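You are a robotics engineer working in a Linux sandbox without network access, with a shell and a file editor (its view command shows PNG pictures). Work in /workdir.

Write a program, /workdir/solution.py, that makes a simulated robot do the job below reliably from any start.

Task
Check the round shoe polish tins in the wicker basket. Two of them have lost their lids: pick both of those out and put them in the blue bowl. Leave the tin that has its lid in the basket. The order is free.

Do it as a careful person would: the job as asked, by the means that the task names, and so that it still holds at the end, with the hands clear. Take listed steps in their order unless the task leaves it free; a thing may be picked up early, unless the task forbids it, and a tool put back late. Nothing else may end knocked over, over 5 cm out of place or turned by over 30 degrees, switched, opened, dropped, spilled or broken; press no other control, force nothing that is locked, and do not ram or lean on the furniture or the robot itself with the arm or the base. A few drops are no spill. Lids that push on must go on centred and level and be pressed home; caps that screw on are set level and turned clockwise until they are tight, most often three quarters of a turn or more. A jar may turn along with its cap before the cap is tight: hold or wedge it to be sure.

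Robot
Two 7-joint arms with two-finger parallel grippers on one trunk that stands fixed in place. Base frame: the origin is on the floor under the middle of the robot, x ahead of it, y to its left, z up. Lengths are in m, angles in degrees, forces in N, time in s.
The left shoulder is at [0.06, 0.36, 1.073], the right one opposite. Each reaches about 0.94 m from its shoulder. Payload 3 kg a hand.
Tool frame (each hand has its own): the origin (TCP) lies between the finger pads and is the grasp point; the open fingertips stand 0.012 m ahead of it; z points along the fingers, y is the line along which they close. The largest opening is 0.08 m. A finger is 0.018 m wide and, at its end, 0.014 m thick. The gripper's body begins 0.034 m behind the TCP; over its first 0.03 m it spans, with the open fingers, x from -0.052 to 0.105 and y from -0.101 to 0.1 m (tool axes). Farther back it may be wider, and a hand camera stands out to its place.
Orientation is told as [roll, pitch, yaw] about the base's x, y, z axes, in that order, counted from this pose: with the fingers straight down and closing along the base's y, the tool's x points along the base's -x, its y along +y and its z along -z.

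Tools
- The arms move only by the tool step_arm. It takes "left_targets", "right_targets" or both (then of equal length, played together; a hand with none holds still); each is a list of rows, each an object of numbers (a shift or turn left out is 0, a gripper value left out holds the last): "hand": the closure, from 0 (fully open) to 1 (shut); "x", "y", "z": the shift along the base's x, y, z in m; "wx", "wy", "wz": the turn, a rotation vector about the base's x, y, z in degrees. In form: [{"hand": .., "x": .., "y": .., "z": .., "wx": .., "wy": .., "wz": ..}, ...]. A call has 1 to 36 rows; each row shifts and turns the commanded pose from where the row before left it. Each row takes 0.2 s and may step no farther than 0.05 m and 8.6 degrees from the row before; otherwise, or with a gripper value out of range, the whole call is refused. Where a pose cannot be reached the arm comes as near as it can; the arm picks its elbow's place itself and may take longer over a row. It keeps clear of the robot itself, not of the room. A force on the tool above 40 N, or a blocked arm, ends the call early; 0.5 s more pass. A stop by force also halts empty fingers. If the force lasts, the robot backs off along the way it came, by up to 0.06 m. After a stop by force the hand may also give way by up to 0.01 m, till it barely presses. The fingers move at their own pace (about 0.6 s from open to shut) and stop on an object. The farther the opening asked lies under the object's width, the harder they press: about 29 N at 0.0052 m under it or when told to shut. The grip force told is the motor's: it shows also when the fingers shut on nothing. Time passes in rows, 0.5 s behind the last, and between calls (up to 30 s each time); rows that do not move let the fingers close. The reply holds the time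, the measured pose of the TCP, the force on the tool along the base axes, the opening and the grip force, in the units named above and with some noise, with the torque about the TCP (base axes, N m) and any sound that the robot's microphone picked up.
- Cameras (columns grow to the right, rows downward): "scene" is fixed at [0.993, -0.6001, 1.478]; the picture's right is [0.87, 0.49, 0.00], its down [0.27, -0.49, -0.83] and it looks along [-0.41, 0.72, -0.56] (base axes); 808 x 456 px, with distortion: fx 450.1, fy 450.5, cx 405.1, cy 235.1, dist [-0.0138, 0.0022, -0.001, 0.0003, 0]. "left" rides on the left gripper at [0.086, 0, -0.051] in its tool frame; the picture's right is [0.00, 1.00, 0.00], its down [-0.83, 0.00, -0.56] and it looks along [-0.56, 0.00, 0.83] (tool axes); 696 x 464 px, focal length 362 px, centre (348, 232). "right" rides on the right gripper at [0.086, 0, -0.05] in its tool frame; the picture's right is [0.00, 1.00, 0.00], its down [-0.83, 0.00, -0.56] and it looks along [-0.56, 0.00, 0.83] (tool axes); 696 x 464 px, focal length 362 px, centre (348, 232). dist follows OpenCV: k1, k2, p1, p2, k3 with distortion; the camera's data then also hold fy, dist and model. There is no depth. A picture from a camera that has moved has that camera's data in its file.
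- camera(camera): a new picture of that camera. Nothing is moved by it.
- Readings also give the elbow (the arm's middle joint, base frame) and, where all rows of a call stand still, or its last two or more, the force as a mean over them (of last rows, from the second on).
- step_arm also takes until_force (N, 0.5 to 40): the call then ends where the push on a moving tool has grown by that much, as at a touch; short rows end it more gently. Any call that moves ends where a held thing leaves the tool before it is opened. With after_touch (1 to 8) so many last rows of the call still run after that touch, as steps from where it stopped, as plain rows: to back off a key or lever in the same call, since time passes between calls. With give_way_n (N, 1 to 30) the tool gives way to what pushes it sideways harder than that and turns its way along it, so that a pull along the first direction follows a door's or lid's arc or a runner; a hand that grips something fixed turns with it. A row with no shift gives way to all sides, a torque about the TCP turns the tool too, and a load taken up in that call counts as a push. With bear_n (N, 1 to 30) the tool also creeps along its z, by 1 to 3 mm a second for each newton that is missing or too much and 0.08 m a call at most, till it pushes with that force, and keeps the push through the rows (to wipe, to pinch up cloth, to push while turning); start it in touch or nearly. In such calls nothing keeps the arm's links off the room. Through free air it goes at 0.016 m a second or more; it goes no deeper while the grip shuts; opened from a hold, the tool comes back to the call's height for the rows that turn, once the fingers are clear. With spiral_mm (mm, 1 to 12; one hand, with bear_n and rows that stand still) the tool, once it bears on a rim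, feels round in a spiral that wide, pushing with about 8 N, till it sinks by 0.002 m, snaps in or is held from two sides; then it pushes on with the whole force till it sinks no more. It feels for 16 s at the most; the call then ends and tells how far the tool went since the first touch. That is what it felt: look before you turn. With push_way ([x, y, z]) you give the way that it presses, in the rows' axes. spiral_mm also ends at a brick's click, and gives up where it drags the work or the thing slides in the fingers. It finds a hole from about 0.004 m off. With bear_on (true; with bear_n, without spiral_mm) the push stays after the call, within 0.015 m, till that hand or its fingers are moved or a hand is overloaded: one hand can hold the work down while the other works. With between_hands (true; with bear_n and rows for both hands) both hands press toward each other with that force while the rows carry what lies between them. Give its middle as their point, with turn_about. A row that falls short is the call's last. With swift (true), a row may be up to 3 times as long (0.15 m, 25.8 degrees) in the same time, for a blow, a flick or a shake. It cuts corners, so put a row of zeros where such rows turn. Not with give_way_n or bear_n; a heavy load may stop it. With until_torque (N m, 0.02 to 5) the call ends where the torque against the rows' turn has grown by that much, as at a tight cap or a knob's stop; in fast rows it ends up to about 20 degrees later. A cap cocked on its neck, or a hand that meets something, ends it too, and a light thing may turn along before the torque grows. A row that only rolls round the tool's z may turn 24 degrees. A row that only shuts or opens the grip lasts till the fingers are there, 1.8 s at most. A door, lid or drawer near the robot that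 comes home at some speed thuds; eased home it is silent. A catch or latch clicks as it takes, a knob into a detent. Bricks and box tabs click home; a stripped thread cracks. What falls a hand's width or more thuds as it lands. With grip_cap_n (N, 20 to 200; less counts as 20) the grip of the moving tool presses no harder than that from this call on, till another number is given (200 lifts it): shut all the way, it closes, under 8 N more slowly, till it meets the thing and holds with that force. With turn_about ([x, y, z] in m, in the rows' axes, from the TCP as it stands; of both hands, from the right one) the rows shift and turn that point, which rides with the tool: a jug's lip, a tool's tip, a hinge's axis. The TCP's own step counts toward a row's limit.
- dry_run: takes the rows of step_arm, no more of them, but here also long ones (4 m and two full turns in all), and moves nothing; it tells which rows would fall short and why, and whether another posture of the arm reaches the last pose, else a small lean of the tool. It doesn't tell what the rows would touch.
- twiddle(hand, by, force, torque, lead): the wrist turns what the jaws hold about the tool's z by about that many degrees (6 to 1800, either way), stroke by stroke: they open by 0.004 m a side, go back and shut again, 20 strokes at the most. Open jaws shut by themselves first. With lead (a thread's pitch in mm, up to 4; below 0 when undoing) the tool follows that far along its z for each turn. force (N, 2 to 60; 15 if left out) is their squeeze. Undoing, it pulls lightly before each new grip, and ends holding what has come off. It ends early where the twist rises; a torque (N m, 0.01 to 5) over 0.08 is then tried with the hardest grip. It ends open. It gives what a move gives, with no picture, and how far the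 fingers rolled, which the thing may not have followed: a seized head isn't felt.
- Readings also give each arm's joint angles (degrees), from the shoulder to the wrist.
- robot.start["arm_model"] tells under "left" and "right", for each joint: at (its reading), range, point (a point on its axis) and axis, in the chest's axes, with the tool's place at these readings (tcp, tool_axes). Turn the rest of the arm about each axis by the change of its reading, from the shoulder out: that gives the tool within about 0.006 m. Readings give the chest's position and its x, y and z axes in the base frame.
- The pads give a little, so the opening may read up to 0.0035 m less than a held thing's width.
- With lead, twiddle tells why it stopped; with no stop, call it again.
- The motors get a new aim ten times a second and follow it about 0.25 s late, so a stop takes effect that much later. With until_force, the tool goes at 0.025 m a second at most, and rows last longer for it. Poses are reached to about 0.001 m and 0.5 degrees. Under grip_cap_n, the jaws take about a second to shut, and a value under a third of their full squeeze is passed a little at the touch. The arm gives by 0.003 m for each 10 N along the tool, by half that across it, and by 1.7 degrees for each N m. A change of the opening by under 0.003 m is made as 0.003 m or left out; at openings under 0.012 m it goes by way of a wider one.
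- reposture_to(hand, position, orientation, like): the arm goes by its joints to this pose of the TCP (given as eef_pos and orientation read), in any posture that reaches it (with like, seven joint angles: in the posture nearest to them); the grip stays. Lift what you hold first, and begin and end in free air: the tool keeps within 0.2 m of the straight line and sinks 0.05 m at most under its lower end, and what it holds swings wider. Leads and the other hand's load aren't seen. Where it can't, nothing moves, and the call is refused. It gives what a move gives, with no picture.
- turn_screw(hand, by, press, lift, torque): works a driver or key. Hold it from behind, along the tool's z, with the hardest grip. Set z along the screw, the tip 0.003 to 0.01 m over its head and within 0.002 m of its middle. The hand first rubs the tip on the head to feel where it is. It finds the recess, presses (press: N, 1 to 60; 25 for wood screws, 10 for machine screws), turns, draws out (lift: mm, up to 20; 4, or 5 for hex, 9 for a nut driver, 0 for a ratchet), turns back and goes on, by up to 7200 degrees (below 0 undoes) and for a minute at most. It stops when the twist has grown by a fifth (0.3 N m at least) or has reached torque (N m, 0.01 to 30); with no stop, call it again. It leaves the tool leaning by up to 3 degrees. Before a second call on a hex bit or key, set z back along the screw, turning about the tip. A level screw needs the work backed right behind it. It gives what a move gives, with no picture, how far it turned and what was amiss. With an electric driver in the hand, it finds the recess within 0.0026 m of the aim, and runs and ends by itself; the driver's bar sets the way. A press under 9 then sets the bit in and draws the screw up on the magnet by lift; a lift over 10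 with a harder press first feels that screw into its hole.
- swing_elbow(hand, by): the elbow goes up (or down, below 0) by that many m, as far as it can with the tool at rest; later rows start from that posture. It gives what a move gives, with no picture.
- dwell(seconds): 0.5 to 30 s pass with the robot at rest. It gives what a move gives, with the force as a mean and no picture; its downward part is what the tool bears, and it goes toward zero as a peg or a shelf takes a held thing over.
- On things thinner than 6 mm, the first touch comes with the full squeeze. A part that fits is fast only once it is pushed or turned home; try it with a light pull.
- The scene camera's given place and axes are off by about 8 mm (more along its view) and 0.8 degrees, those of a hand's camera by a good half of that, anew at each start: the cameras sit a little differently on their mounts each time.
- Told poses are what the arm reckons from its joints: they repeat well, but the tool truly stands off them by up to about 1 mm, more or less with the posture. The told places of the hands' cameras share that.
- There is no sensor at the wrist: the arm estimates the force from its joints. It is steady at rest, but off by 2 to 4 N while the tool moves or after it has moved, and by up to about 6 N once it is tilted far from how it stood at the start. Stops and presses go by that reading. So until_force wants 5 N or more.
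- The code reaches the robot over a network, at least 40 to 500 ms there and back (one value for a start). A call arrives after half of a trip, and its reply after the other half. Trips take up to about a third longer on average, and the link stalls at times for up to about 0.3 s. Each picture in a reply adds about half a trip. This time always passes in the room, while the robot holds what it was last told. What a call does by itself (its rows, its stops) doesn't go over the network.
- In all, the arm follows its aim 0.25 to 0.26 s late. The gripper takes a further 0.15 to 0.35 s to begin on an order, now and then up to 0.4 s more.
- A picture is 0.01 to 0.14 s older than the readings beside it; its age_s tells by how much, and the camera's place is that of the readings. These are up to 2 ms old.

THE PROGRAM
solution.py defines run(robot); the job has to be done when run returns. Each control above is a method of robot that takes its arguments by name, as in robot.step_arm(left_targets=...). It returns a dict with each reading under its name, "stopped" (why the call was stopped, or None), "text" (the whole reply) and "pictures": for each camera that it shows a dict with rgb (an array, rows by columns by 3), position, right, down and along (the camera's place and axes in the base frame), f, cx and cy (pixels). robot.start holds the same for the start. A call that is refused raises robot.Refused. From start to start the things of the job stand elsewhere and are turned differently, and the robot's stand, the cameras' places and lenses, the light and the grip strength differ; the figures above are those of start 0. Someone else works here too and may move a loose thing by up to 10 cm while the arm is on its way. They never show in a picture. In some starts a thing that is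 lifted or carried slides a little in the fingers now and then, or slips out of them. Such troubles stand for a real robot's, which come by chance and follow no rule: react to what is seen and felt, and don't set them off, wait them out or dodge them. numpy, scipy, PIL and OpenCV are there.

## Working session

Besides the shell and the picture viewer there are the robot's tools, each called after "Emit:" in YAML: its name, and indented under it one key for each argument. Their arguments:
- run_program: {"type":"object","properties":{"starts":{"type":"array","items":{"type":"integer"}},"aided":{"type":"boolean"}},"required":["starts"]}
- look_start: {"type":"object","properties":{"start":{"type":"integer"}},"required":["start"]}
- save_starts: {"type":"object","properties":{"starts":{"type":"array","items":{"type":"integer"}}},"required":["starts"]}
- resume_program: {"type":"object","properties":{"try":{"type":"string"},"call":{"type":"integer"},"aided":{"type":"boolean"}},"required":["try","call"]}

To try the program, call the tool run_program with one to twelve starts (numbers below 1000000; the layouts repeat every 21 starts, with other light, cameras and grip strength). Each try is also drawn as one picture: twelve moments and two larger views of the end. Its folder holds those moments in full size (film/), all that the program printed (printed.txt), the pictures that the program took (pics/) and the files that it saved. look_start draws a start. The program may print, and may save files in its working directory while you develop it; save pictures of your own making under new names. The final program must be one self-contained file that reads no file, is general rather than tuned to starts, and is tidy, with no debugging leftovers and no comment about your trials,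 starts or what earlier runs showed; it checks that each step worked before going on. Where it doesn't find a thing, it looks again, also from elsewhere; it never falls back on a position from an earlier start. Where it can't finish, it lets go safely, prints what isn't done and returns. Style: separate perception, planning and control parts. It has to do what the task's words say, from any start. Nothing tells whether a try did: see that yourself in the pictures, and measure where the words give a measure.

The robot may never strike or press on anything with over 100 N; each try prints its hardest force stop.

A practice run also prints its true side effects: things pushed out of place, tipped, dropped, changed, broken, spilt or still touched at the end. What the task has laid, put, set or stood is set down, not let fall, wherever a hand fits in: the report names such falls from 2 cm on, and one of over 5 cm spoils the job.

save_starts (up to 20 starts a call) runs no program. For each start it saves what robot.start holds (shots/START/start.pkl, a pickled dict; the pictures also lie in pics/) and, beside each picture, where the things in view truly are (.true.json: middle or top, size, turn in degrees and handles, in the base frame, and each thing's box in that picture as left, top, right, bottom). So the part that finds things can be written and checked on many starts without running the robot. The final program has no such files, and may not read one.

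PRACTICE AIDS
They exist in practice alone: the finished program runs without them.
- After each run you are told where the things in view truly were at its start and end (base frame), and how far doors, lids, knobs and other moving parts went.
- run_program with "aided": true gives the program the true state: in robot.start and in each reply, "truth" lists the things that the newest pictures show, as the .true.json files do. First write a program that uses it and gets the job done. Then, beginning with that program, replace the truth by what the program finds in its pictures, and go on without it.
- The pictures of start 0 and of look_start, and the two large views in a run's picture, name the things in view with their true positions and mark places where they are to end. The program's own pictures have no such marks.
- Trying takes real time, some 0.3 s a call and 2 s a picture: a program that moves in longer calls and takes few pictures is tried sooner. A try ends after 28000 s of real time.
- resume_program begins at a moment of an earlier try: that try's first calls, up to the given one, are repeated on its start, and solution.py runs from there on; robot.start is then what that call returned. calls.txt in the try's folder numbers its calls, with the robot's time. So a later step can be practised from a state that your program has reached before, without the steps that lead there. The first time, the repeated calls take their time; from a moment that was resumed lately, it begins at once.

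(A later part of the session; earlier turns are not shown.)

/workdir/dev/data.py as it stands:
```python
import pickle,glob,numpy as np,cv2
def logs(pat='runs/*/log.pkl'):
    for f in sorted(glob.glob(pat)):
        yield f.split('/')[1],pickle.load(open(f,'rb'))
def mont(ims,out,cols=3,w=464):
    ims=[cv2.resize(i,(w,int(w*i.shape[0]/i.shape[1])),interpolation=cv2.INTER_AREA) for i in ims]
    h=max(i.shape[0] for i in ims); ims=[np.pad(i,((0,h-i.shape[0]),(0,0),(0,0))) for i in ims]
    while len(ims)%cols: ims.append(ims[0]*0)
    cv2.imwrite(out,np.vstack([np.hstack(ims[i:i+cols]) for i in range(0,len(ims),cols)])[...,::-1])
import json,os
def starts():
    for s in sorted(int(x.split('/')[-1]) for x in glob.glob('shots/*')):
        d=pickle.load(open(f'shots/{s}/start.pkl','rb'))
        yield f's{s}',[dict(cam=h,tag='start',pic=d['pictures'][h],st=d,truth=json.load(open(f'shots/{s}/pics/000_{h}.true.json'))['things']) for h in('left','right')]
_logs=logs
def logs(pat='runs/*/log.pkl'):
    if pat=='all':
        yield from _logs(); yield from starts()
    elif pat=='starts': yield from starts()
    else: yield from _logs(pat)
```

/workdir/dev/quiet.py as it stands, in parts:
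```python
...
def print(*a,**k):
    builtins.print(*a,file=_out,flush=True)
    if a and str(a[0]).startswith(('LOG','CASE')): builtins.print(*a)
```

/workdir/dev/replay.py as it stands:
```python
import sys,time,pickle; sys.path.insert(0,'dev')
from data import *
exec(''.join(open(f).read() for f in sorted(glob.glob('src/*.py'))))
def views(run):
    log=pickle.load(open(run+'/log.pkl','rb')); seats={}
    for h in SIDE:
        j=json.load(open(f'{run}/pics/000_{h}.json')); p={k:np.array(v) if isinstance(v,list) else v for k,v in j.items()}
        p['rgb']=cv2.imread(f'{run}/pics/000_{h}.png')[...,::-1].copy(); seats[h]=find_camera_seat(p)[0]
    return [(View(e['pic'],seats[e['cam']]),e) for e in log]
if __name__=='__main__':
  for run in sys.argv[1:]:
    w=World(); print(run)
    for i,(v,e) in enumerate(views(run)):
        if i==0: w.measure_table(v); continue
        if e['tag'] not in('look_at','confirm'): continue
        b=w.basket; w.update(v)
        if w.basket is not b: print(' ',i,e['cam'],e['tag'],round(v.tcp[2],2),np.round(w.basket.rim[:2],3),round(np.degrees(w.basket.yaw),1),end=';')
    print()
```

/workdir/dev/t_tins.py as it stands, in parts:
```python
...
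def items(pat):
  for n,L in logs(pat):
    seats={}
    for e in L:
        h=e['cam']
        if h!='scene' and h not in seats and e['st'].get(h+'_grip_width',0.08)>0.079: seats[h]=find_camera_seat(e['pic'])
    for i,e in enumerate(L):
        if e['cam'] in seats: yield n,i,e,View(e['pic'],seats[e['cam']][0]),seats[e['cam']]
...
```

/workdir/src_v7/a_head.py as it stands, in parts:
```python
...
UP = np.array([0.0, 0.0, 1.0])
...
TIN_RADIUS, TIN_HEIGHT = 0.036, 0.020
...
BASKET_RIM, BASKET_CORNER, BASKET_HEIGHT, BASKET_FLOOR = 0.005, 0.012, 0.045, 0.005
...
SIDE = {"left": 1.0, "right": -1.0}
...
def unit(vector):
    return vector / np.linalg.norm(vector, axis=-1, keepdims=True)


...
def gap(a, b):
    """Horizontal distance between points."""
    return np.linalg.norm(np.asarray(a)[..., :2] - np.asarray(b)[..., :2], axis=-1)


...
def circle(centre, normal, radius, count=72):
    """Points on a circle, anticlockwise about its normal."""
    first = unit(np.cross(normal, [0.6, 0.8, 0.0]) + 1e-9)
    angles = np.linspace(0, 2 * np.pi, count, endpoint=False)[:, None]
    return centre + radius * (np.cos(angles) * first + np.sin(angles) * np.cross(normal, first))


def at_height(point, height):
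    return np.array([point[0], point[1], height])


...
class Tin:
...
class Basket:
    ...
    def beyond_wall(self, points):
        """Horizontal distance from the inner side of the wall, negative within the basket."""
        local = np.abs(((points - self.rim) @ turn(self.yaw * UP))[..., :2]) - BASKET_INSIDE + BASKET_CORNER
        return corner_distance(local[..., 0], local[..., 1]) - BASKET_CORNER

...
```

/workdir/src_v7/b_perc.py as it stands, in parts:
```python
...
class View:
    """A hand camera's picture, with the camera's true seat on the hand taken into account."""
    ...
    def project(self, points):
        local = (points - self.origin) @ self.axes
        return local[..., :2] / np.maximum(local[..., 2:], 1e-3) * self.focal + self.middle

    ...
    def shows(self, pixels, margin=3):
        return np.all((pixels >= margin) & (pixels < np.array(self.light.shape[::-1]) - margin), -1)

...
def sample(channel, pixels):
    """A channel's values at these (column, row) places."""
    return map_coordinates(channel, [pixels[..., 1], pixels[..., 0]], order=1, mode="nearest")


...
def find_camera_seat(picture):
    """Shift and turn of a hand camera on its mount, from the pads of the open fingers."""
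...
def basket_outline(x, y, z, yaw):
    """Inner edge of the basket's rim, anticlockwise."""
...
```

Emit:
run_program:
  starts: [301,303,305,307,309,311,313,315,317,319]

```text
start 301: the program ran to its end; ended at 132 s after 74 calls; force stops 0; side effects: none; picture: runs/037_start301/film.png
truly, at the start (base frame, m): brown shoe polish tin middle [0.645, -0.145, 0.875], turned -90.0 degrees; drip bowl middle [0.665, 0.192, 0.915], turned 79.0 degrees; brown shoe polish tin middle [0.678, -0.22, 0.875], turned -90.0 degrees; black shoe polish tin lid middle [0.622, -0.278, 0.883], turned -90.0 degrees; black shoe polish tin middle [0.622, -0.278, 0.875], turned -90.0 degrees; welcome basket middle [0.66, -0.2, 0.882], turned -90.0 degrees
truly, at the end (base frame, m): brown shoe polish tin middle [0.665, 0.177, 0.894], turned 33.0 degrees; drip bowl middle [0.665, 0.192, 0.915], turned 79.0 degrees; brown shoe polish tin middle [0.664, 0.183, 0.874], turned 11.0 degrees; black shoe polish tin lid middle [0.622, -0.278, 0.883], turned -90.0 degrees; black shoe polish tin middle [0.622, -0.278, 0.875], turned -90.0 degrees; welcome basket middle [0.66, -0.2, 0.882], turned -90.0 degrees
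truly, parts that move: battery charger switch turns from -7 (shut) to 7 (open) degrees: -7 at the start, -7 to -7 on the way, -7 at the end; ultrasonic cleaner start button slides from 0 (shut) to 2 (open) mm: -0 at the start, -0 to -0 on the way, -0 at the end
Trying again: the tin slipped out of the right hand.
Done: both lidless tins are in the bowl.

start 303: the program ran to its end; ended at 297 s after 139 calls; force stops 0; side effects: none; picture: runs/037_start303/film.png
truly, at the start (base frame, m): brown shoe polish tin middle [0.715, -0.105, 0.875], turned -90.0 degrees; drip bowl middle [0.685, 0.358, 0.915], turned -54.0 degrees; brown shoe polish tin middle [0.748, -0.18, 0.875], turned -90.0 degrees; black shoe polish tin lid middle [0.692, -0.238, 0.883], turned -90.0 degrees; black shoe polish tin middle [0.692, -0.238, 0.875], turned -90.0 degrees; welcome basket middle [0.73, -0.16, 0.882], turned -90.0 degrees
truly, at the end (base frame, m): brown shoe polish tin middle [0.706, 0.359, 0.894], turned -11.0 degrees; drip bowl middle [0.684, 0.359, 0.915], turned -54.0 degrees; medicine cabinet left code dial middle [0.475, -0.791, 1.24], turned to 0.0 degrees (shut 0.0, open 120.0); medicine cabinet middle code dial middle [0.397, -0.791, 1.24], turned to 0.0 degrees (shut 0.0, open 240.0); black shoe polish tin lid middle [0.692, -0.238, 0.883], turned -90.0 degrees; black shoe polish tin middle [0.692, -0.238, 0.875], turned -90.0 degrees; medicine cabinet right code dial middle [0.319, -0.791, 1.24], turned to 0.0 degrees (shut 0.0, open 60.0); medicine cabinet door middle [0.401, -0.803, 1.385], turned to 0.0 degrees (shut 0.0, open 95.0)
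truly, parts that move: medicine cabinet left code dial turns from 0 (shut) to 120 (open) degrees: 0 at the start, 0 to 0 on the way, 0 at the end; medicine cabinet middle code dial turns from 0 (shut) to 240 (open) degrees: 0 at the start, 0 to 0 on the way, 0 at the end; medicine cabinet door turns from 0 (shut) to 95 (open) degrees: 0 at the start, 0 to 0 on the way, 0 at the end; UV steriliser start button slides from 0 (shut) to 2 (open) mm: -0 at the start, -0 to -0 on the way, -0 at the end; battery charger switch turns from -7 (shut) to 7 (open) degrees: -7 at the start, -7 to -7 on the way, -7 at the end; ultrasonic cleaner timer turns from 0 (shut) to 120 (open) degrees: 0 at the start, 0 to 0 on the way, 0 at the end; medicine cabinet right code dial turns from 0 (shut) to 60 (open) degrees: 0 at the start, 0 to 0 on the way, 0 at the end
Trying again: the tin is not where it was.
Trying again: the tin slipped out of the left hand.
Trying again: the tin slipped out of the right hand.
Trying again: the tin slipped out of the right hand.
Trying again: the tin slipped out of the right hand.
Trying again: the tin slipped out of the right hand.
Done: both lidless tins are in the bowl.

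start 305: the program ran to its end; ended at 372 s after 190 calls; force stops 0; side effects: none; picture: runs/037_start305/film.png
truly, at the start (base frame, m): brown shoe polish tin middle [0.77, -0.095, 0.875], turned -90.0 degrees; drip bowl middle [0.774, 0.241, 0.915], turned 103.0 degrees; brown shoe polish tin middle [0.803, -0.17, 0.875], turned -90.0 degrees; black shoe polish tin lid middle [0.747, -0.228, 0.883], turned -90.0 degrees; black shoe polish tin middle [0.747, -0.228, 0.875], turned -90.0 degrees; welcome basket middle [0.785, -0.15, 0.882], turned -90.0 degrees
truly, at the end (base frame, m): brown shoe polish tin middle [0.774, 0.262, 0.894], turned 11.0 degrees; drip bowl middle [0.774, 0.241, 0.915], turned 103.0 degrees; brown shoe polish tin middle [0.773, 0.25, 0.874], turned -79.0 degrees; medicine cabinet middle code dial middle [0.497, -0.741, 1.24], turned to 0.0 degrees (shut 0.0, open 240.0); medicine cabinet right code dial middle [0.419, -0.741, 1.24], turned to 0.0 degrees (shut 0.0, open 60.0); medicine cabinet left code dial middle [0.575, -0.741, 1.24], turned to 0.0 degrees (shut 0.0, open 120.0); medicine cabinet door middle [0.501, -0.753, 1.385], turned to 0.0 degrees (shut 0.0, open 95.0); black shoe polish tin lid middle [0.747, -0.228, 0.883], turned -90.0 degrees
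truly, parts that move: medicine cabinet middle code dial turns from 0 (shut) to 240 (open) degrees: 0 at the start, 0 to 0 on the way, 0 at the end; medicine cabinet right code dial turns from 0 (shut) to 60 (open) degrees: 0 at the start, 0 to 0 on the way, 0 at the end; medicine cabinet left code dial turns from 0 (shut) to 120 (open) degrees: 0 at the start, 0 to 0 on the way, 0 at the end; medicine cabinet door turns from 0 (shut) to 95 (open) degrees: 0 at the start, 0 to 0 on the way, 0 at the end; battery tester spring contact slides from 0 (shut) to 2 (open) mm: -0 at the start, -0 to -0 on the way, -0 at the end; UV steriliser start button slides from 0 (shut) to 2 (open) mm: -0 at the start, -0 to -0 on the way, -0 at the end
Trying again: the tin slipped out of the left hand.
Trying again: the tin slipped out of the right hand.
Trying again: the tin slipped out of the right hand.
Trying again: the fingertips did not land on the tin.
Trying again: the tin slipped out of the right hand.
Trying again: the tin slipped out of the right hand.
Trying again: the tin slipped out of the right hand.
Trying again: the tin slipped out of the right hand.
Done: both lidless tins are in the bowl.

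start 307: the program ran to its end; ended at 133 s after 70 calls; force stops 0; side effects: none; picture: runs/037_start307/film.png
truly, at the start (base frame, m): brown shoe polish tin middle [0.765, -0.039, 0.875], turned -90.0 degrees; drip bowl middle [0.75, 0.218, 0.915], turned -122.0 degrees; brown shoe polish tin middle [0.798, -0.114, 0.875], turned -90.0 degrees
truly, at the end (base frame, m): brown shoe polish tin middle [0.766, 0.22, 0.874], turned 32.0 degrees; drip bowl middle [0.75, 0.219, 0.915], turned -122.0 degrees; brown shoe polish tin middle [0.773, 0.226, 0.894], turned -35.0 degrees
truly, parts that move: ultrasonic cleaner start button slides from 0 (shut) to 2 (open) mm: -0 at the start, -0 to -0 on the way, -0 at the end; UV steriliser start button slides from 0 (shut) to 2 (open) mm: -0 at the start, -0 to -0 on the way, -0 at the end; battery charger switch turns from -7 (shut) to 7 (open) degrees: -7 at the start, -7 to -7 on the way, -7 at the end; battery charger spring contact slides from 0 (shut) to 2 (open) mm: -0 at the start, -0 to -0 on the way, -0 at the end
Trying again: the tin is not where it was.
Done: both lidless tins are in the bowl.

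start 309: the program ran to its end; ended at 120 s after 64 calls; force stops 0; side effects: none; picture: runs/037_start309/film.png
truly, at the start (base frame, m): brown shoe polish tin middle [0.715, -0.045, 0.875], turned -90.0 degrees; drip bowl middle [0.723, 0.263, 0.915], turned 70.0 degrees; brown shoe polish tin middle [0.748, -0.12, 0.875], turned -90.0 degrees; black shoe polish tin lid middle [0.692, -0.178, 0.883], turned -90.0 degrees; black shoe polish tin middle [0.692, -0.178, 0.875], turned -90.0 degrees; welcome basket middle [0.73, -0.1, 0.882], turned -90.0 degrees
truly, at the end (base frame, m): brown shoe polish tin middle [0.715, 0.281, 0.874], turned 63.0 degrees; drip bowl middle [0.723, 0.264, 0.915], turned 70.0 degrees; brown shoe polish tin middle [0.71, 0.284, 0.894], turned -7.0 degrees; black shoe polish tin lid middle [0.692, -0.178, 0.883], turned -90.0 degrees; black shoe polish tin middle [0.692, -0.178, 0.875], turned -90.0 degrees
truly, parts that move: ultrasonic cleaner start button slides from 0 (shut) to 2 (open) mm: -0 at the start, -0 to -0 on the way, -0 at the end; battery charger switch turns from -7 (shut) to 7 (open) degrees: -7 at the start, -7 to -7 on the way, -7 at the end
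Done: both lidless tins are in the bowl.

start 311: the program ran to its end; ended at 151 s after 85 calls; force stops 0; side effects: none; picture: runs/037_start311/film.png
truly, at the start (base frame, m): brown shoe polish tin middle [0.675, -0.145, 0.875], turned -90.0 degrees; drip bowl middle [0.689, 0.235, 0.915], turned -31.0 degrees; brown shoe polish tin middle [0.708, -0.22, 0.875], turned -90.0 degrees; black shoe polish tin lid middle [0.652, -0.278, 0.883], turned -90.0 degrees; black shoe polish tin middle [0.652, -0.278, 0.875], turned -90.0 degrees; welcome basket middle [0.69, -0.2, 0.882], turned -90.0 degrees; tap aerator middle [0.865, 0.25, 0.872], turned -90.0 degrees; gold ring middle [0.865, 0.3, 0.868], turned -90.0 degrees
truly, at the end (base frame, m): brown shoe polish tin middle [0.689, 0.224, 0.874], turned 56.0 degrees; drip bowl middle [0.689, 0.235, 0.915], turned -31.0 degrees; brown shoe polish tin middle [0.689, 0.21, 0.894], turned -11.0 degrees; black shoe polish tin lid middle [0.652, -0.278, 0.883], turned -90.0 degrees; black shoe polish tin middle [0.652, -0.278, 0.875], turned -90.0 degrees; welcome basket middle [0.69, -0.2, 0.882], turned -90.0 degrees; medicine cabinet door middle [0.401, -0.803, 1.385], turned to 0.0 degrees (shut 0.0, open 95.0)
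truly, parts that move: medicine cabinet door turns from 0 (shut) to 95 (open) degrees: 0 at the start, 0 to 0 on the way, 0 at the end; UV steriliser start button slides from 0 (shut) to 2 (open) mm: -0 at the start, -0 to -0 on the way, -0 at the end; ultrasonic cleaner start button slides from 0 (shut) to 2 (open) mm: -0 at the start, -0 to -0 on the way, -0 at the end; ultrasonic cleaner timer turns from 0 (shut) to 120 (open) degrees: 0 at the start, 0 to 0 on the way, 0 at the end; battery tester spring contact slides from 0 (shut) to 2 (open) mm: -0 at the start, -0 to -0 on the way, -0 at the end
Trying again: the tin slipped out of the right hand.
Trying again: the tin slipped out of the right hand.
Done: both lidless tins are in the bowl.

start 313: the program ran to its end; ended at 114 s after 63 calls; force stops 0; side effects: none; picture: runs/037_start313/film.png
truly, at the start (base frame, m): brown shoe polish tin middle [0.637, -0.045, 0.875], turned -90.0 degrees; drip bowl middle [0.68, 0.152, 0.915], turned 171.0 degrees; brown shoe polish tin middle [0.67, -0.12, 0.875], turned -90.0 degrees; black shoe polish tin lid middle [0.614, -0.178, 0.883], turned -90.0 degrees; black shoe polish tin middle [0.614, -0.178, 0.875], turned -90.0 degrees; welcome basket middle [0.652, -0.1, 0.882], turned -90.0 degrees; rechargeable cell middle [0.862, -0.179, 0.871], turned -90.0 degrees
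truly, at the end (base frame, m): brown shoe polish tin middle [0.685, 0.171, 0.874], turned 29.0 degrees; drip bowl middle [0.68, 0.153, 0.915], turned 171.0 degrees; brown shoe polish tin middle [0.682, 0.175, 0.894], turned -21.0 degrees; black shoe polish tin lid middle [0.614, -0.178, 0.883], turned -90.0 degrees; black shoe polish tin middle [0.614, -0.178, 0.875], turned -90.0 degrees
truly, parts that move: battery tester spring contact slides from 0 (shut) to 2 (open) mm: -0 at the start, -0 to -0 on the way, -0 at the end
Done: both lidless tins are in the bowl.

start 315: the program ran to its end; ended at 163 s after 74 calls; force stops 0; side effects: none; picture: runs/037_start315/film.png
truly, at the start (base frame, m): brown shoe polish tin middle [0.806, -0.095, 0.875], turned -90.0 degrees; drip bowl middle [0.777, 0.233, 0.915], turned 155.0 degrees; brown shoe polish tin middle [0.839, -0.17, 0.875], turned -90.0 degrees; black shoe polish tin lid middle [0.783, -0.228, 0.883], turned -90.0 degrees; black shoe polish tin middle [0.783, -0.228, 0.875], turned -90.0 degrees; welcome basket middle [0.821, -0.15, 0.882], turned -90.0 degrees
truly, at the end (base frame, m): brown shoe polish tin middle [0.765, 0.245, 0.874], turned 82.0 degrees; drip bowl middle [0.778, 0.235, 0.915], turned 155.0 degrees; brown shoe polish tin middle [0.765, 0.233, 0.894], turned -13.0 degrees
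truly, parts that move: ultrasonic cleaner start button slides from 0 (shut) to 2 (open) mm: -0 at the start, -0 to -0 on the way, -0 at the end; ultrasonic cleaner timer turns from 0 (shut) to 120 (open) degrees: 0 at the start, 0 to 0 on the way, 0 at the end; battery tester spring contact slides from 0 (shut) to 2 (open) mm: -0 at the start, -0 to -0 on the way, -0 at the end; UV steriliser start button slides from 0 (shut) to 2 (open) mm: -0 at the start, -0 to -0 on the way, -0 at the end; battery charger switch turns from -7 (shut) to 7 (open) degrees: -7 at the start, -7 to -7 on the way, -7 at the end
Trying again: the tin slipped out of the right hand.
Done: both lidless tins are in the bowl.

start 317: the program ran to its end; ended at 136 s after 74 calls; force stops 0; side effects: none; picture: runs/037_start317/film.png
truly, at the start (base frame, m): brown shoe polish tin middle [0.688, -0.045, 0.875], turned -90.0 degrees; drip bowl middle [0.703, 0.18, 0.915], turned -90.0 degrees; brown shoe polish tin middle [0.721, -0.12, 0.875], turned -90.0 degrees; medicine cabinet left code dial middle [0.525, -0.691, 1.24], turned to 0.0 degrees (shut 0.0, open 120.0); black shoe polish tin lid middle [0.665, -0.178, 0.883], turned -90.0 degrees; black shoe polish tin middle [0.665, -0.178, 0.875], turned -90.0 degrees; medicine cabinet door middle [0.451, -0.703, 1.385], turned to 0.0 degrees (shut 0.0, open 95.0)
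truly, at the end (base frame, m): brown shoe polish tin middle [0.703, 0.169, 0.874], turned 34.0 degrees; drip bowl middle [0.703, 0.18, 0.915], turned -90.0 degrees; brown shoe polish tin middle [0.704, 0.173, 0.894], turned -15.0 degrees; medicine cabinet middle code dial middle [0.447, -0.691, 1.24], turned to 0.0 degrees (shut 0.0, open 240.0); medicine cabinet left code dial middle [0.525, -0.691, 1.24], turned to 0.0 degrees (shut 0.0, open 120.0); medicine cabinet door middle [0.451, -0.703, 1.385], turned to 0.0 degrees (shut 0.0, open 95.0); black shoe polish tin lid middle [0.665, -0.178, 0.883], turned -90.0 degrees; black shoe polish tin middle [0.665, -0.178, 0.875], turned -90.0 degrees
truly, parts that move: medicine cabinet left code dial turns from 0 (shut) to 120 (open) degrees: 0 at the start, 0 to 0 on the way, 0 at the end; medicine cabinet door turns from 0 (shut) to 95 (open) degrees: 0 at the start, 0 to 0 on the way, 0 at the end; battery tester spring contact slides from 0 (shut) to 2 (open) mm: -0 at the start, -0 to -0 on the way, -0 at the end; medicine cabinet middle code dial turns from 0 (shut) to 240 (open) degrees: 0 at the start, 0 to 0 on the way, 0 at the end
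Trying again: the tin slipped out of the right hand.
Done: both lidless tins are in the bowl.

start 319: the program ran to its end; ended at 131 s after 63 calls; force stops 0; side effects: none; picture: runs/037_start319/film.png
truly, at the start (base frame, m): brown shoe polish tin middle [0.7, -0.145, 0.875], turned -90.0 degrees; drip bowl middle [0.739, 0.24, 0.915], turned 86.0 degrees; brown shoe polish tin middle [0.733, -0.22, 0.875], turned -90.0 degrees; black shoe polish tin lid middle [0.677, -0.278, 0.883], turned -90.0 degrees; black shoe polish tin middle [0.677, -0.278, 0.875], turned -90.0 degrees; welcome basket middle [0.715, -0.2, 0.882], turned -90.0 degrees
truly, at the end (base frame, m): brown shoe polish tin middle [0.746, 0.258, 0.874], turned 33.0 degrees; drip bowl middle [0.739, 0.241, 0.915], turned 86.0 degrees; brown shoe polish tin middle [0.744, 0.243, 0.894], turned -11.0 degrees; black shoe polish tin lid middle [0.677, -0.278, 0.883], turned -90.0 degrees; black shoe polish tin middle [0.677, -0.278, 0.875], turned -90.0 degrees
truly, parts that move: ultrasonic cleaner start button slides from 0 (shut) to 2 (open) mm: -0 at the start, -0 to -0 on the way, -0 at the end; ultrasonic cleaner timer turns from 0 (shut) to 120 (open) degrees: 0 at the start, 0 to 0 on the way, 0 at the end; battery tester spring contact slides from 0 (shut) to 2 (open) mm: -0 at the start, -0 to -0 on the way, -0 at the end
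Done: both lidless tins are in the bowl.
```

```bash
cd /workdir; cmp solution.py dev/final_v7.py && echo "solution is final v7"; ls runs/037_start303/pics | grep -c png; ls runs/037_start303/pics | grep left.png | tr '\n' ' '; head -c 600 runs/037_start303/calls.txt; echo; ls runs/037_start303/pics | tail -4
```

```text
solution is final v7
38
000_left.png 004_left.png 045_left.png 062_left.png 079_left.png 101_left.png 109_left.png 156_left.png 164_left.png 171_left.png 1 3.1 s step_arm
2 5.1 s step_arm
3 5.5 s camera
4 9.4 s step_arm
5 12.0 s step_arm
6 12.3 s camera
7 14.2 s step_arm
8 14.6 s camera
9 17.4 s step_arm
10 17.7 s camera
11 23.0 s step_arm
12 23.3 s camera
13 26.3 s step_arm
14 26.7 s camera
15 29.0 s step_arm
16 29.3 s camera
17 34.6 s step_arm
18 35.0 s camera
19 37.6 s step_arm
20 39.5 s step_arm
21 43.8 s step_arm
22 46.6 s step_arm
23 51.2 s step_arm
24 51.5 s camera
25 54.4 s step_arm
26 56.6 s step_arm
27 57.8 s step_arm
28 59.0 s step_arm
29 62.4 s step_arm
30 63.4 s step_arm
31 65.3 s step_arm
32 67.6 s step_arm
33 69.0 s step_arm
34 6
167_right.json
167_right.png
171_left.json
171_left.png
```

View /workdir/runs/037_start303/film.png

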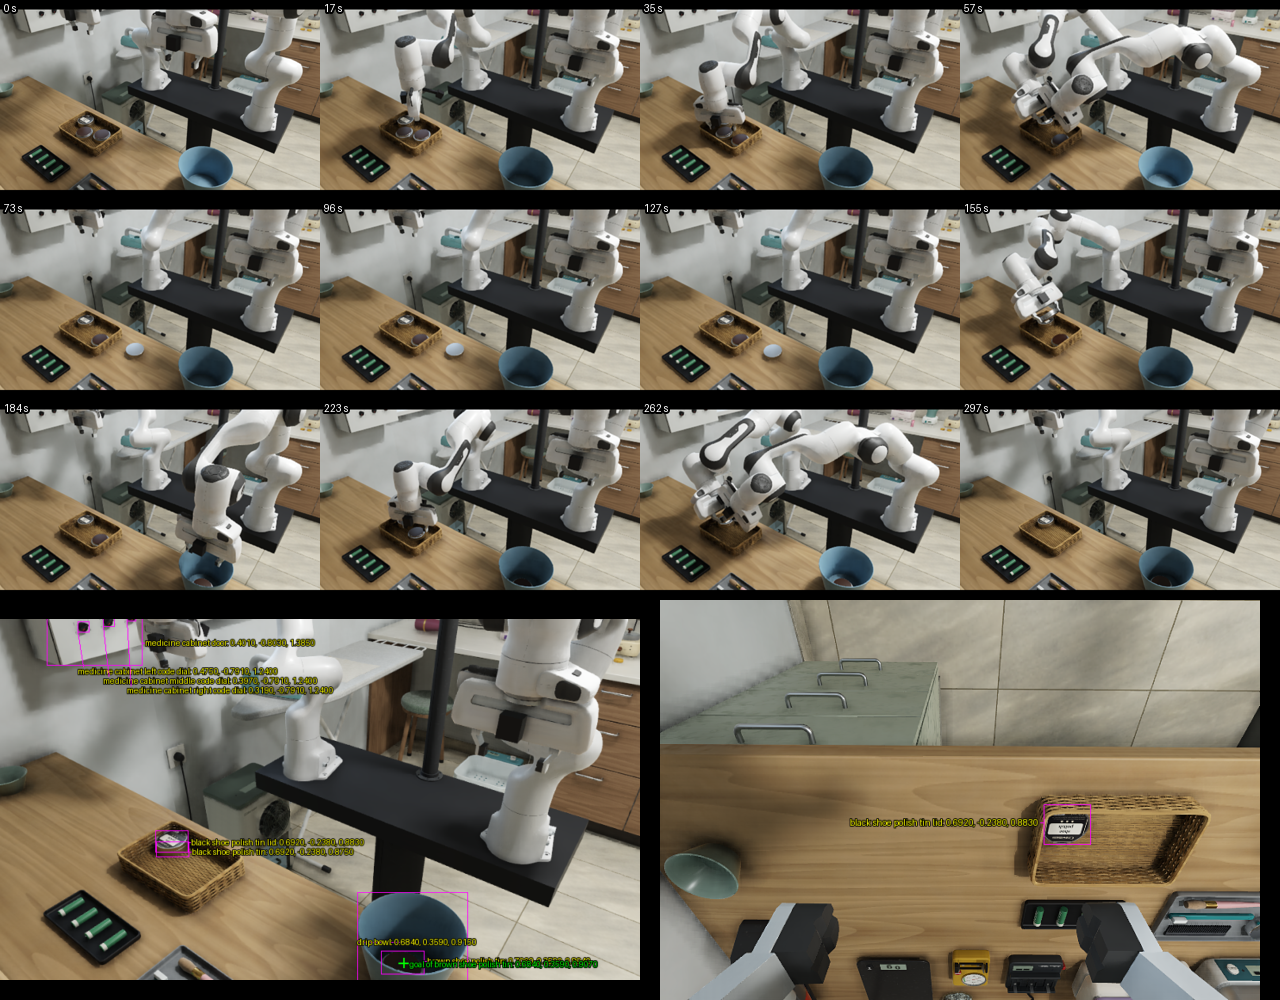

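```bash
cd /workdir && cat > dev/steep_list.py <<'E'
import pickle,glob,numpy as np,collections
out=collections.OrderedDict()
for f in sorted(glob.glob('runs/0[23]*/log.pkl')):
    r=f.split('/')[1]; L=pickle.load(open(f,'rb'))
    for i,e in enumerate(L):
        if e['tag'] not in('look_at','confirm') or not e.get('truth'): continue
        bowl=[t for t in e['truth'] if t['name']=='drip bowl']
        for t in e['truth']:
            if t['name'].startswith('brown') and 40<t['tilt']<140 and t['centre'][2]<0.91 and not(bowl and np.hypot(*(np.array(t['centre'])-bowl[0]['centre'])[:2])<0.07):
                out.setdefault((r,tuple(np.round(t['centre'],2).tolist()),t['tilt']//10*10),[]).append(i)
for k,v in out.items(): print(k,v)
E
python3 dev/steep_list.py | cut -c1-170
```

```text
('028_start29', (0.69, -0.06, 0.89), 130) [26, 27, 28, 29, 30, 31, 32, 33, 34, 35]
('028_start29', (0.68, -0.05, 0.9), 120) [36, 37, 38, 39, 40, 41, 42, 43, 44, 45]
('028_start36', (0.72, 0.04, 0.89), 110) [22, 23, 24, 25, 26, 27, 28, 29, 30, 31, 32, 33, 34, 35, 36, 37]
('028_start38', (0.68, -0.11, 0.9), 40) [22, 23, 24, 25]
('029_start22', (0.73, -0.07, 0.9), 110) [9, 10, 11, 14, 15, 16, 17, 18, 19, 20, 21, 22, 23, 24, 25, 26, 27, 28, 29, 30, 31, 32, 33, 34, 35, 36, 37, 38, 39, 40, 41, 42, 4
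('029_start31', (0.7, -0.03, 0.89), 110) [6, 7, 8, 9, 10, 11, 14, 15, 16, 17, 18, 19, 20]
('029_start35', (0.73, -0.05, 0.9), 120) [47, 48, 49, 50]
('029_start35', (0.71, -0.05, 0.9), 120) [51, 52, 53, 54, 55, 56, 57, 58, 59, 60, 61, 62, 63, 64, 65, 66, 67, 68, 69, 70, 71, 72, 73, 74, 75, 76, 77, 78, 79, 80, 81, 82, 
('029_start35', (0.68, -0.07, 0.89), 130) [100, 101, 102, 103, 104, 105, 106, 107, 108, 109, 110]
('029_start39', (0.89, -0.16, 0.9), 120) [23, 24, 25, 26, 27, 28, 29, 30, 31, 32, 33, 34, 35, 36, 37, 38, 39, 40, 41, 42, 43, 44, 45, 46, 47, 48]
('031_start39', (0.89, -0.16, 0.9), 120) [1, 2, 3, 4, 5]
('036_start252', (0.76, -0.09, 0.9), 110) [8, 9]
('036_start252', (0.76, -0.1, 0.9), 120) [10, 11, 12, 15, 16, 17, 18, 19, 20, 21, 22, 23, 24, 25, 26, 27, 28, 29, 30, 31, 32, 33, 34, 35, 36]
('036_start260', (0.69, -0.05, 0.9), 120) [11, 12, 13, 16, 17, 18, 19, 20, 21, 22, 23, 24, 25, 26, 27]
('036_start270', (0.79, -0.13, 0.9), 110) [9, 10, 15, 16]
('036_start270', (0.79, -0.13, 0.9), 100) [11, 12]
('036_start270', (0.79, -0.12, 0.9), 110) [13, 14]
('036_start270', (0.79, -0.12, 0.9), 100) [17, 18, 19, 20, 23, 24, 25, 26, 27, 28, 29, 30, 31, 32, 33, 34, 35, 36, 37, 38, 39, 40, 41, 42]
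('036_start271', (0.64, -0.01, 0.9), 130) [15, 16, 17]
('036_start271', (0.64, -0.01, 0.89), 130) [18, 19, 20, 21, 22, 23, 24]
```

```bash
cd /workdir && cat > dev/steep_data.py <<'E'
from replay import *
cases={'028_start29':(36,45),'028_start36':(22,37),'029_start22':(16,44),'029_start31':(14,20),'029_start35':(51,80),'029_start39':(23,48),'036_start252':(16,36),'036_start260':(16,27),'036_start270':(24,42),'036_start271':(18,24),'031_start39':(21,45),'029_start61':(25,70),'028_start38':(22,25)}
D={}
for r,(a,b) in cases.items():
    L=pickle.load(open(f'runs/{r}/log.pkl','rb')); seats={}
    for h in SIDE:
        e=next(e for e in L if e['cam']==h and e['st'].get(h+'_grip_width',0.08)>0.079); seats[h]=find_camera_seat(e['pic'])[0]
    bs=[t for e in L[:b] for t in e['truth'] or [] if t['name']=='welcome basket'][-1]
    basket=Basket(at_height(bs['centre'],0.905),np.radians(bs['yaw']+90))
    keep=[]
    for i in range(a,min(b+1,len(L))):
        e=L[i]
        if e['tag']!='look_at': continue
        v=View(e['pic'],seats[e['cam']]); px=v.project(basket_outline(*basket.rim,basket.yaw))
        if v.shows(px).mean()>0.97 and gap(v.origin,basket.rim)<0.2:
            T=[(t['centre'],t['tilt']) for t in e['truth'] if t['name'].startswith('brown') and gap(t['centre'],basket.rim)<0.18]
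            keep.append((i,e['pic'],seats[e['cam']],T))
    D[r]=(basket.rim,basket.yaw,keep)
    print(r,np.round(basket.rim[:2],3),[(i,np.round((View(p,s).origin-basket.rim)[:2],2).tolist()) for i,p,s,T in keep][:7],keep and keep[0][3])
pickle.dump(D,open('/tmp/steep.pkl','wb'))
E
OMP_NUM_THREADS=1 python3 dev/steep_data.py | sed 's/, /,/g' | cut -c1-230
```

```text
028_start29 [ 0.693 -0.148] [(36,[-0.12,0.08]),(37,[-0.12,0.0]),(41,[-0.13,0.09]),(42,[-0.12,-0.0])] [([0.678,-0.051,0.897],125)]
028_start36 [ 0.73  -0.101] [(23,[-0.12,-0.0])] [([0.715,0.035,0.894],114)]
029_start22 [ 0.747 -0.2  ] [(24,[-0.12,-0.0]),(33,[-0.12,-0.0]),(42,[-0.12,-0.0])] [([0.729,-0.066,0.895],110)]
029_start31 [ 0.73  -0.164] [(15,[-0.11,-0.0])] [([0.702,-0.027,0.894],117)]
029_start35 [ 0.733 -0.148] [(52,[-0.11,-0.0]),(54,[-0.06,0.15]),(59,[-0.11,-0.0]),(61,[-0.06,0.15]),(66,[-0.11,0.0]),(68,[-0.06,0.15]),(73,[-0.11,-0.0])] [([0.713,-0.05,0.898],122)]
029_start39 [ 0.831 -0.228] [(23,[-0.16,0.07]),(25,[-0.11,-0.0]),(32,[-0.04,-0.16]),(37,[-0.1,0.17])] [([0.887,-0.156,0.896],127)]
036_start252 [ 0.82 -0.15] [(16,[-0.12,0.0]),(23,[-0.05,-0.17])] [([0.765,-0.095,0.896],129)]
036_start260 [ 0.693 -0.15 ] [(17,[-0.11,0.0])] [([0.693,-0.051,0.898],121)]
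036_start270 [ 0.829 -0.224] [(24,[-0.11,-0.0]),(31,[-0.04,-0.17])] [([0.792,-0.121,0.9],105)]
036_start271 [ 0.651 -0.097] [(18,[-0.12,0.05]),(21,[-0.12,0.05])] [([0.643,-0.009,0.894],137)]
031_start39 [ 0.835 -0.229] [(21,[-0.11,-0.01]),(28,[-0.04,-0.17])] []
029_start61 [ 0.652 -0.1  ] [] []
028_start38 [ 0.69  -0.198] [(22,[-0.12,0.02])] [([0.684,-0.108,0.896],42)]
```

```bash
cd /workdir && cat > dev/steep_try.py <<'E'
from replay import *
def standing_poses(basket, table):
    wall = basket_outline(*at_height(basket.rim, table), basket.yaw)
    outward = unit(np.cross(np.roll(wall, -1, 0) - np.roll(wall, 1, 0), UP))
    for (place, out), tilt, outside in product(zip(wall, outward), np.radians([45, 55, 65, 75, 88]), (False, True)):
        away, floor = (out, 0.0) if outside else (-out, BASKET_FLOOR)
        normal, slope = np.sin(tilt) * away + np.cos(tilt) * UP, np.sin(tilt) * UP - np.cos(tilt) * away
        foot = place + (BASKET_RIM * outside + (BASKET_HEIGHT - floor) / np.tan(tilt)) * away + floor * UP
        yield Tin("base", foot + TIN_RADIUS * slope + TIN_HEIGHT / 2 * normal, normal)
def scores(views,basket,table):
    tins=list(standing_poses(basket,table))
    C=np.array([t.centre for t in tins])[:,None]; N=np.array([t.normal for t in tins])[:,None]
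    along=unit(np.cross(UP,N)); slope=np.cross(N,along)
    ang=np.radians(np.arange(-70,71,10))[:,None]; rad=np.cos(ang)*slope+np.sin(ang)*along
    out=[]
    for v in views:
        ref=np.median(sample(v.warm,v.project(basket_outline(*basket.rim,basket.yaw))))
        metal=np.clip((ref-v.warm-0.15)/0.25,0,1)
        p=C+TIN_RADIUS*rad; facing=np.clip(np.sum(rad*unit(v.origin-p),-1),0,1)
        m=np.mean([sample(metal,v.project(p+s*N)) for s in(-0.006,0,0.006)],0)
        o=np.mean([sample(metal,v.project(p+s*N)) for s in(-0.018,0.018)],0)
        vis=v.shows(v.project(p))*facing
        out.append([(m*vis).sum(1)/(vis.sum(1)+1e-6),(o*vis).sum(1)/(vis.sum(1)+1e-6)])
    return tins,np.array(out)
if __name__=='__main__':
  for r,(rim,yaw,keep) in pickle.load(open('/tmp/steep.pkl','rb')).items():
    if not keep: continue
    b=Basket(rim,yaw); V=[View(p,s) for i,p,s,T in keep[:4]]
    tins,S=scores(V,b,0.86); s=(S[:,0]-0.4*S[:,1]).min(0)
    lid=rim+[-0.038,-0.078,0]; s[[gap(t.centre,lid)<0.045 for t in tins]]=-1
    ins=np.array([b.beyond_wall(t.centre)<0.0025 for t in tins])
    T=keep[0][3]; txt=''
    for m in(ins,~ins):
        k=np.flatnonzero(m)[s[m].argmax()]; t=tins[k]; txt+=f" {s[k]:.2f} {np.round(t.centre,3)} {np.degrees(t.tilt):.0f} |"
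    print(r,len(V),txt,T and (T[0],'in' if b.beyond_wall(np.array(T[0][0]))<0 else 'out'))
E
OMP_NUM_THREADS=1 python3 dev/steep_try.py
```

```text
028_start29 4  0.73 [ 0.679 -0.055  0.898] 45 | 0.23 [ 0.679 -0.009  0.895] 55 | (([0.678, -0.051, 0.897], 125), 'in')
028_start36 1  0.59 [0.692 0.002 0.902] 75 | 0.93 [0.716 0.031 0.897] 75 | (([0.715, 0.035, 0.894], 114), 'out')
029_start22 3  0.62 [ 0.704 -0.097  0.902] 75 | 0.88 [ 0.728 -0.066  0.897] 65 | (([0.729, -0.066, 0.895], 110), 'out')
029_start31 1  0.69 [ 0.682 -0.061  0.902] 75 | 0.90 [ 0.701 -0.032  0.897] 75 | (([0.702, -0.027, 0.894], 117), 'out')
029_start35 4  0.70 [ 0.714 -0.055  0.898] 45 | 0.27 [ 0.647 -0.032  0.896] 88 | (([0.713, -0.05, 0.898], 122), 'in')
029_start39 4  0.27 [ 0.895 -0.15   0.901] 88 | 0.23 [ 0.937 -0.155  0.893] 45 | (([0.887, -0.156, 0.896], 127), 'in')
036_start252 2  0.74 [ 0.767 -0.087  0.898] 45 | 0.34 [ 0.721 -0.091  0.895] 55 | (([0.765, -0.095, 0.896], 129), 'in')
036_start260 1  0.69 [ 0.688 -0.046  0.901] 88 | 0.37 [ 0.703 -0.004  0.893] 45 | (([0.693, -0.051, 0.898], 121), 'in')
036_start270 2  0.48 [ 0.786 -0.12   0.901] 88 | 0.62 [ 0.791 -0.078  0.893] 45 | (([0.792, -0.121, 0.9], 105), 'in')
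036_start271 2  0.42 [ 0.587 -0.136  0.901] 88 | 0.75 [ 0.565 -0.213  0.896] 88 | (([0.643, -0.009, 0.894], 137), 'in')
031_start39 2  0.35 [ 0.778 -0.128  0.9  ] 55 | 0.40 [ 0.747 -0.121  0.897] 75 | []
028_start38 1  0.63 [ 0.695 -0.105  0.898] 45 | 0.47 [ 0.614 -0.072  0.896] 88 | (([0.684, -0.108, 0.896], 42), 'in')
```

```bash
cd /workdir && cat > dev/steep_try2.py <<'E'
from steep_try import *
def scores(views,basket,table):
    tins=list(standing_poses(basket,table))
    C=np.array([t.centre for t in tins])[:,None]; N=np.array([t.normal for t in tins])[:,None]
    along=unit(np.cross(UP,N)); slope=np.cross(N,along)
    ang=np.radians(np.arange(-70,71,10))[:,None]; rad=np.cos(ang)*slope+np.sin(ang)*along
    ang=np.radians(np.arange(0,360,20))[:,None]; disc=np.cos(ang)*slope+np.sin(ang)*along
    out=[]
    for v in views:
        rim=v.project(basket_outline(*basket.rim,basket.yaw))
        metal=np.clip((np.median(sample(v.warm,rim))-v.warm-0.15)/0.25,0,1)
        tex=v.rough-v.warm
        wick=np.median(sample(tex,v.project(circle(at_height(basket.rim,table+BASKET_FLOOR),UP,0.03))))
        woven=np.clip(tex/wick-0.4,0,0.5)*2*(1-metal)
        p=C+TIN_RADIUS*rad; vis=np.clip(np.sum(rad*unit(v.origin-p),-1),0,1)*v.shows(v.project(p))
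        m=np.mean([sample(metal,v.project(p+s*N)) for s in(-0.006,0,0.006)],0)
        o=np.mean([sample(metal,v.project(p+s*N)) for s in(-0.018,0.018)],0)
        f=np.concatenate([C+r*disc+0.008*N for r in(0.015,0.028)],1)
        facing=np.sum(N*unit(v.origin-C),-1)[:,0]
        w=sample(woven,v.project(f)).mean(1)
        out.append([(m*vis).sum(1)/(vis.sum(1)+1e-6),(o*vis).sum(1)/(vis.sum(1)+1e-6),w,facing])
    return tins,np.array(out)
if __name__=='__main__':
  for r,(rim,yaw,keep) in pickle.load(open('/tmp/steep.pkl','rb')).items():
    if not keep: continue
    b=Basket(rim,yaw); V=[View(p,s) for i,p,s,T in keep[:4]]
    tins,S=scores(V,b,0.86); band=(S[:,0]-0.4*S[:,1]).min(0)
    wt=np.clip(S[:,3],0.01,1); w=(S[:,2]*wt).sum(0)/wt.sum(0)
    ins=np.array([b.beyond_wall(t.centre)<0.0025 for t in tins])
    s=band-0.6*w+0.3*ins
    lid=rim+[-0.038,-0.078,0]; s[[gap(t.centre,lid)<0.06 for t in tins]]=-1
    T=keep[0][3]; txt=''
    for m in(ins,~ins):
        k=np.flatnonzero(m)[s[m].argmax()]; t=tins[k]; txt+=f" {s[k]:.2f} b{band[k]:.2f} w{w[k]:.2f} {np.round(t.centre[:2],3)} {np.degrees(t.tilt):.0f} |"
    print(r,len(V),txt,T and (T[0][0][:2],T[0][1],'in' if b.beyond_wall(np.array(T[0][0]))<0 else 'out'))
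E
OMP_NUM_THREADS=1 python3 dev/steep_try2.py
```

```text
028_start29 4  0.97 b0.73 w0.10 [ 0.679 -0.055] 45 | 0.23 b0.23 w0.01 [ 0.679 -0.009] 55 | ([0.678, -0.051], 125, 'in')
028_start36 1  0.29 b0.59 w1.00 [0.692 0.002] 75 | 0.93 b0.93 w0.00 [0.716 0.031] 75 | ([0.715, 0.035], 114, 'out')
029_start22 3  0.40 b0.59 w0.83 [ 0.689 -0.097] 75 | 0.88 b0.88 w0.00 [ 0.728 -0.066] 65 | ([0.729, -0.066], 110, 'out')
029_start31 1  0.43 b0.67 w0.90 [ 0.677 -0.061] 75 | 0.90 b0.90 w0.00 [ 0.701 -0.032] 75 | ([0.702, -0.027], 117, 'out')
029_start35 4  0.87 b0.70 w0.22 [ 0.714 -0.055] 45 | 0.27 b0.27 w0.01 [ 0.647 -0.032] 88 | ([0.713, -0.05], 122, 'in')
029_start39 4  0.57 b0.27 w0.01 [ 0.895 -0.15 ] 88 | 0.22 b0.23 w0.02 [ 0.937 -0.155] 45 | ([0.887, -0.156], 127, 'in')
036_start252 2  0.96 b0.74 w0.13 [ 0.767 -0.087] 45 | 0.34 b0.34 w0.00 [ 0.721 -0.091] 55 | ([0.765, -0.095], 129, 'in')
036_start260 1  0.99 b0.69 w0.00 [ 0.688 -0.046] 88 | 0.36 b0.36 w0.00 [ 0.698 -0.004] 45 | ([0.693, -0.051], 121, 'in')
036_start270 2  0.77 b0.48 w0.02 [ 0.786 -0.12 ] 88 | 0.62 b0.62 w0.00 [ 0.791 -0.078] 45 | ([0.792, -0.121], 105, 'in')
036_start271 2  0.65 b0.41 w0.10 [0.656 0.007] 88 | 0.75 b0.75 w0.00 [ 0.565 -0.213] 88 | ([0.643, -0.009], 137, 'in')
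031_start39 2  0.19 b0.35 w0.76 [ 0.778 -0.128] 55 | 0.40 b0.40 w0.00 [ 0.747 -0.121] 75 | []
028_start38 1  0.66 b0.60 w0.41 [ 0.685 -0.105] 45 | 0.45 b0.47 w0.03 [ 0.614 -0.072] 88 | ([0.684, -0.108], 42, 'in')
```

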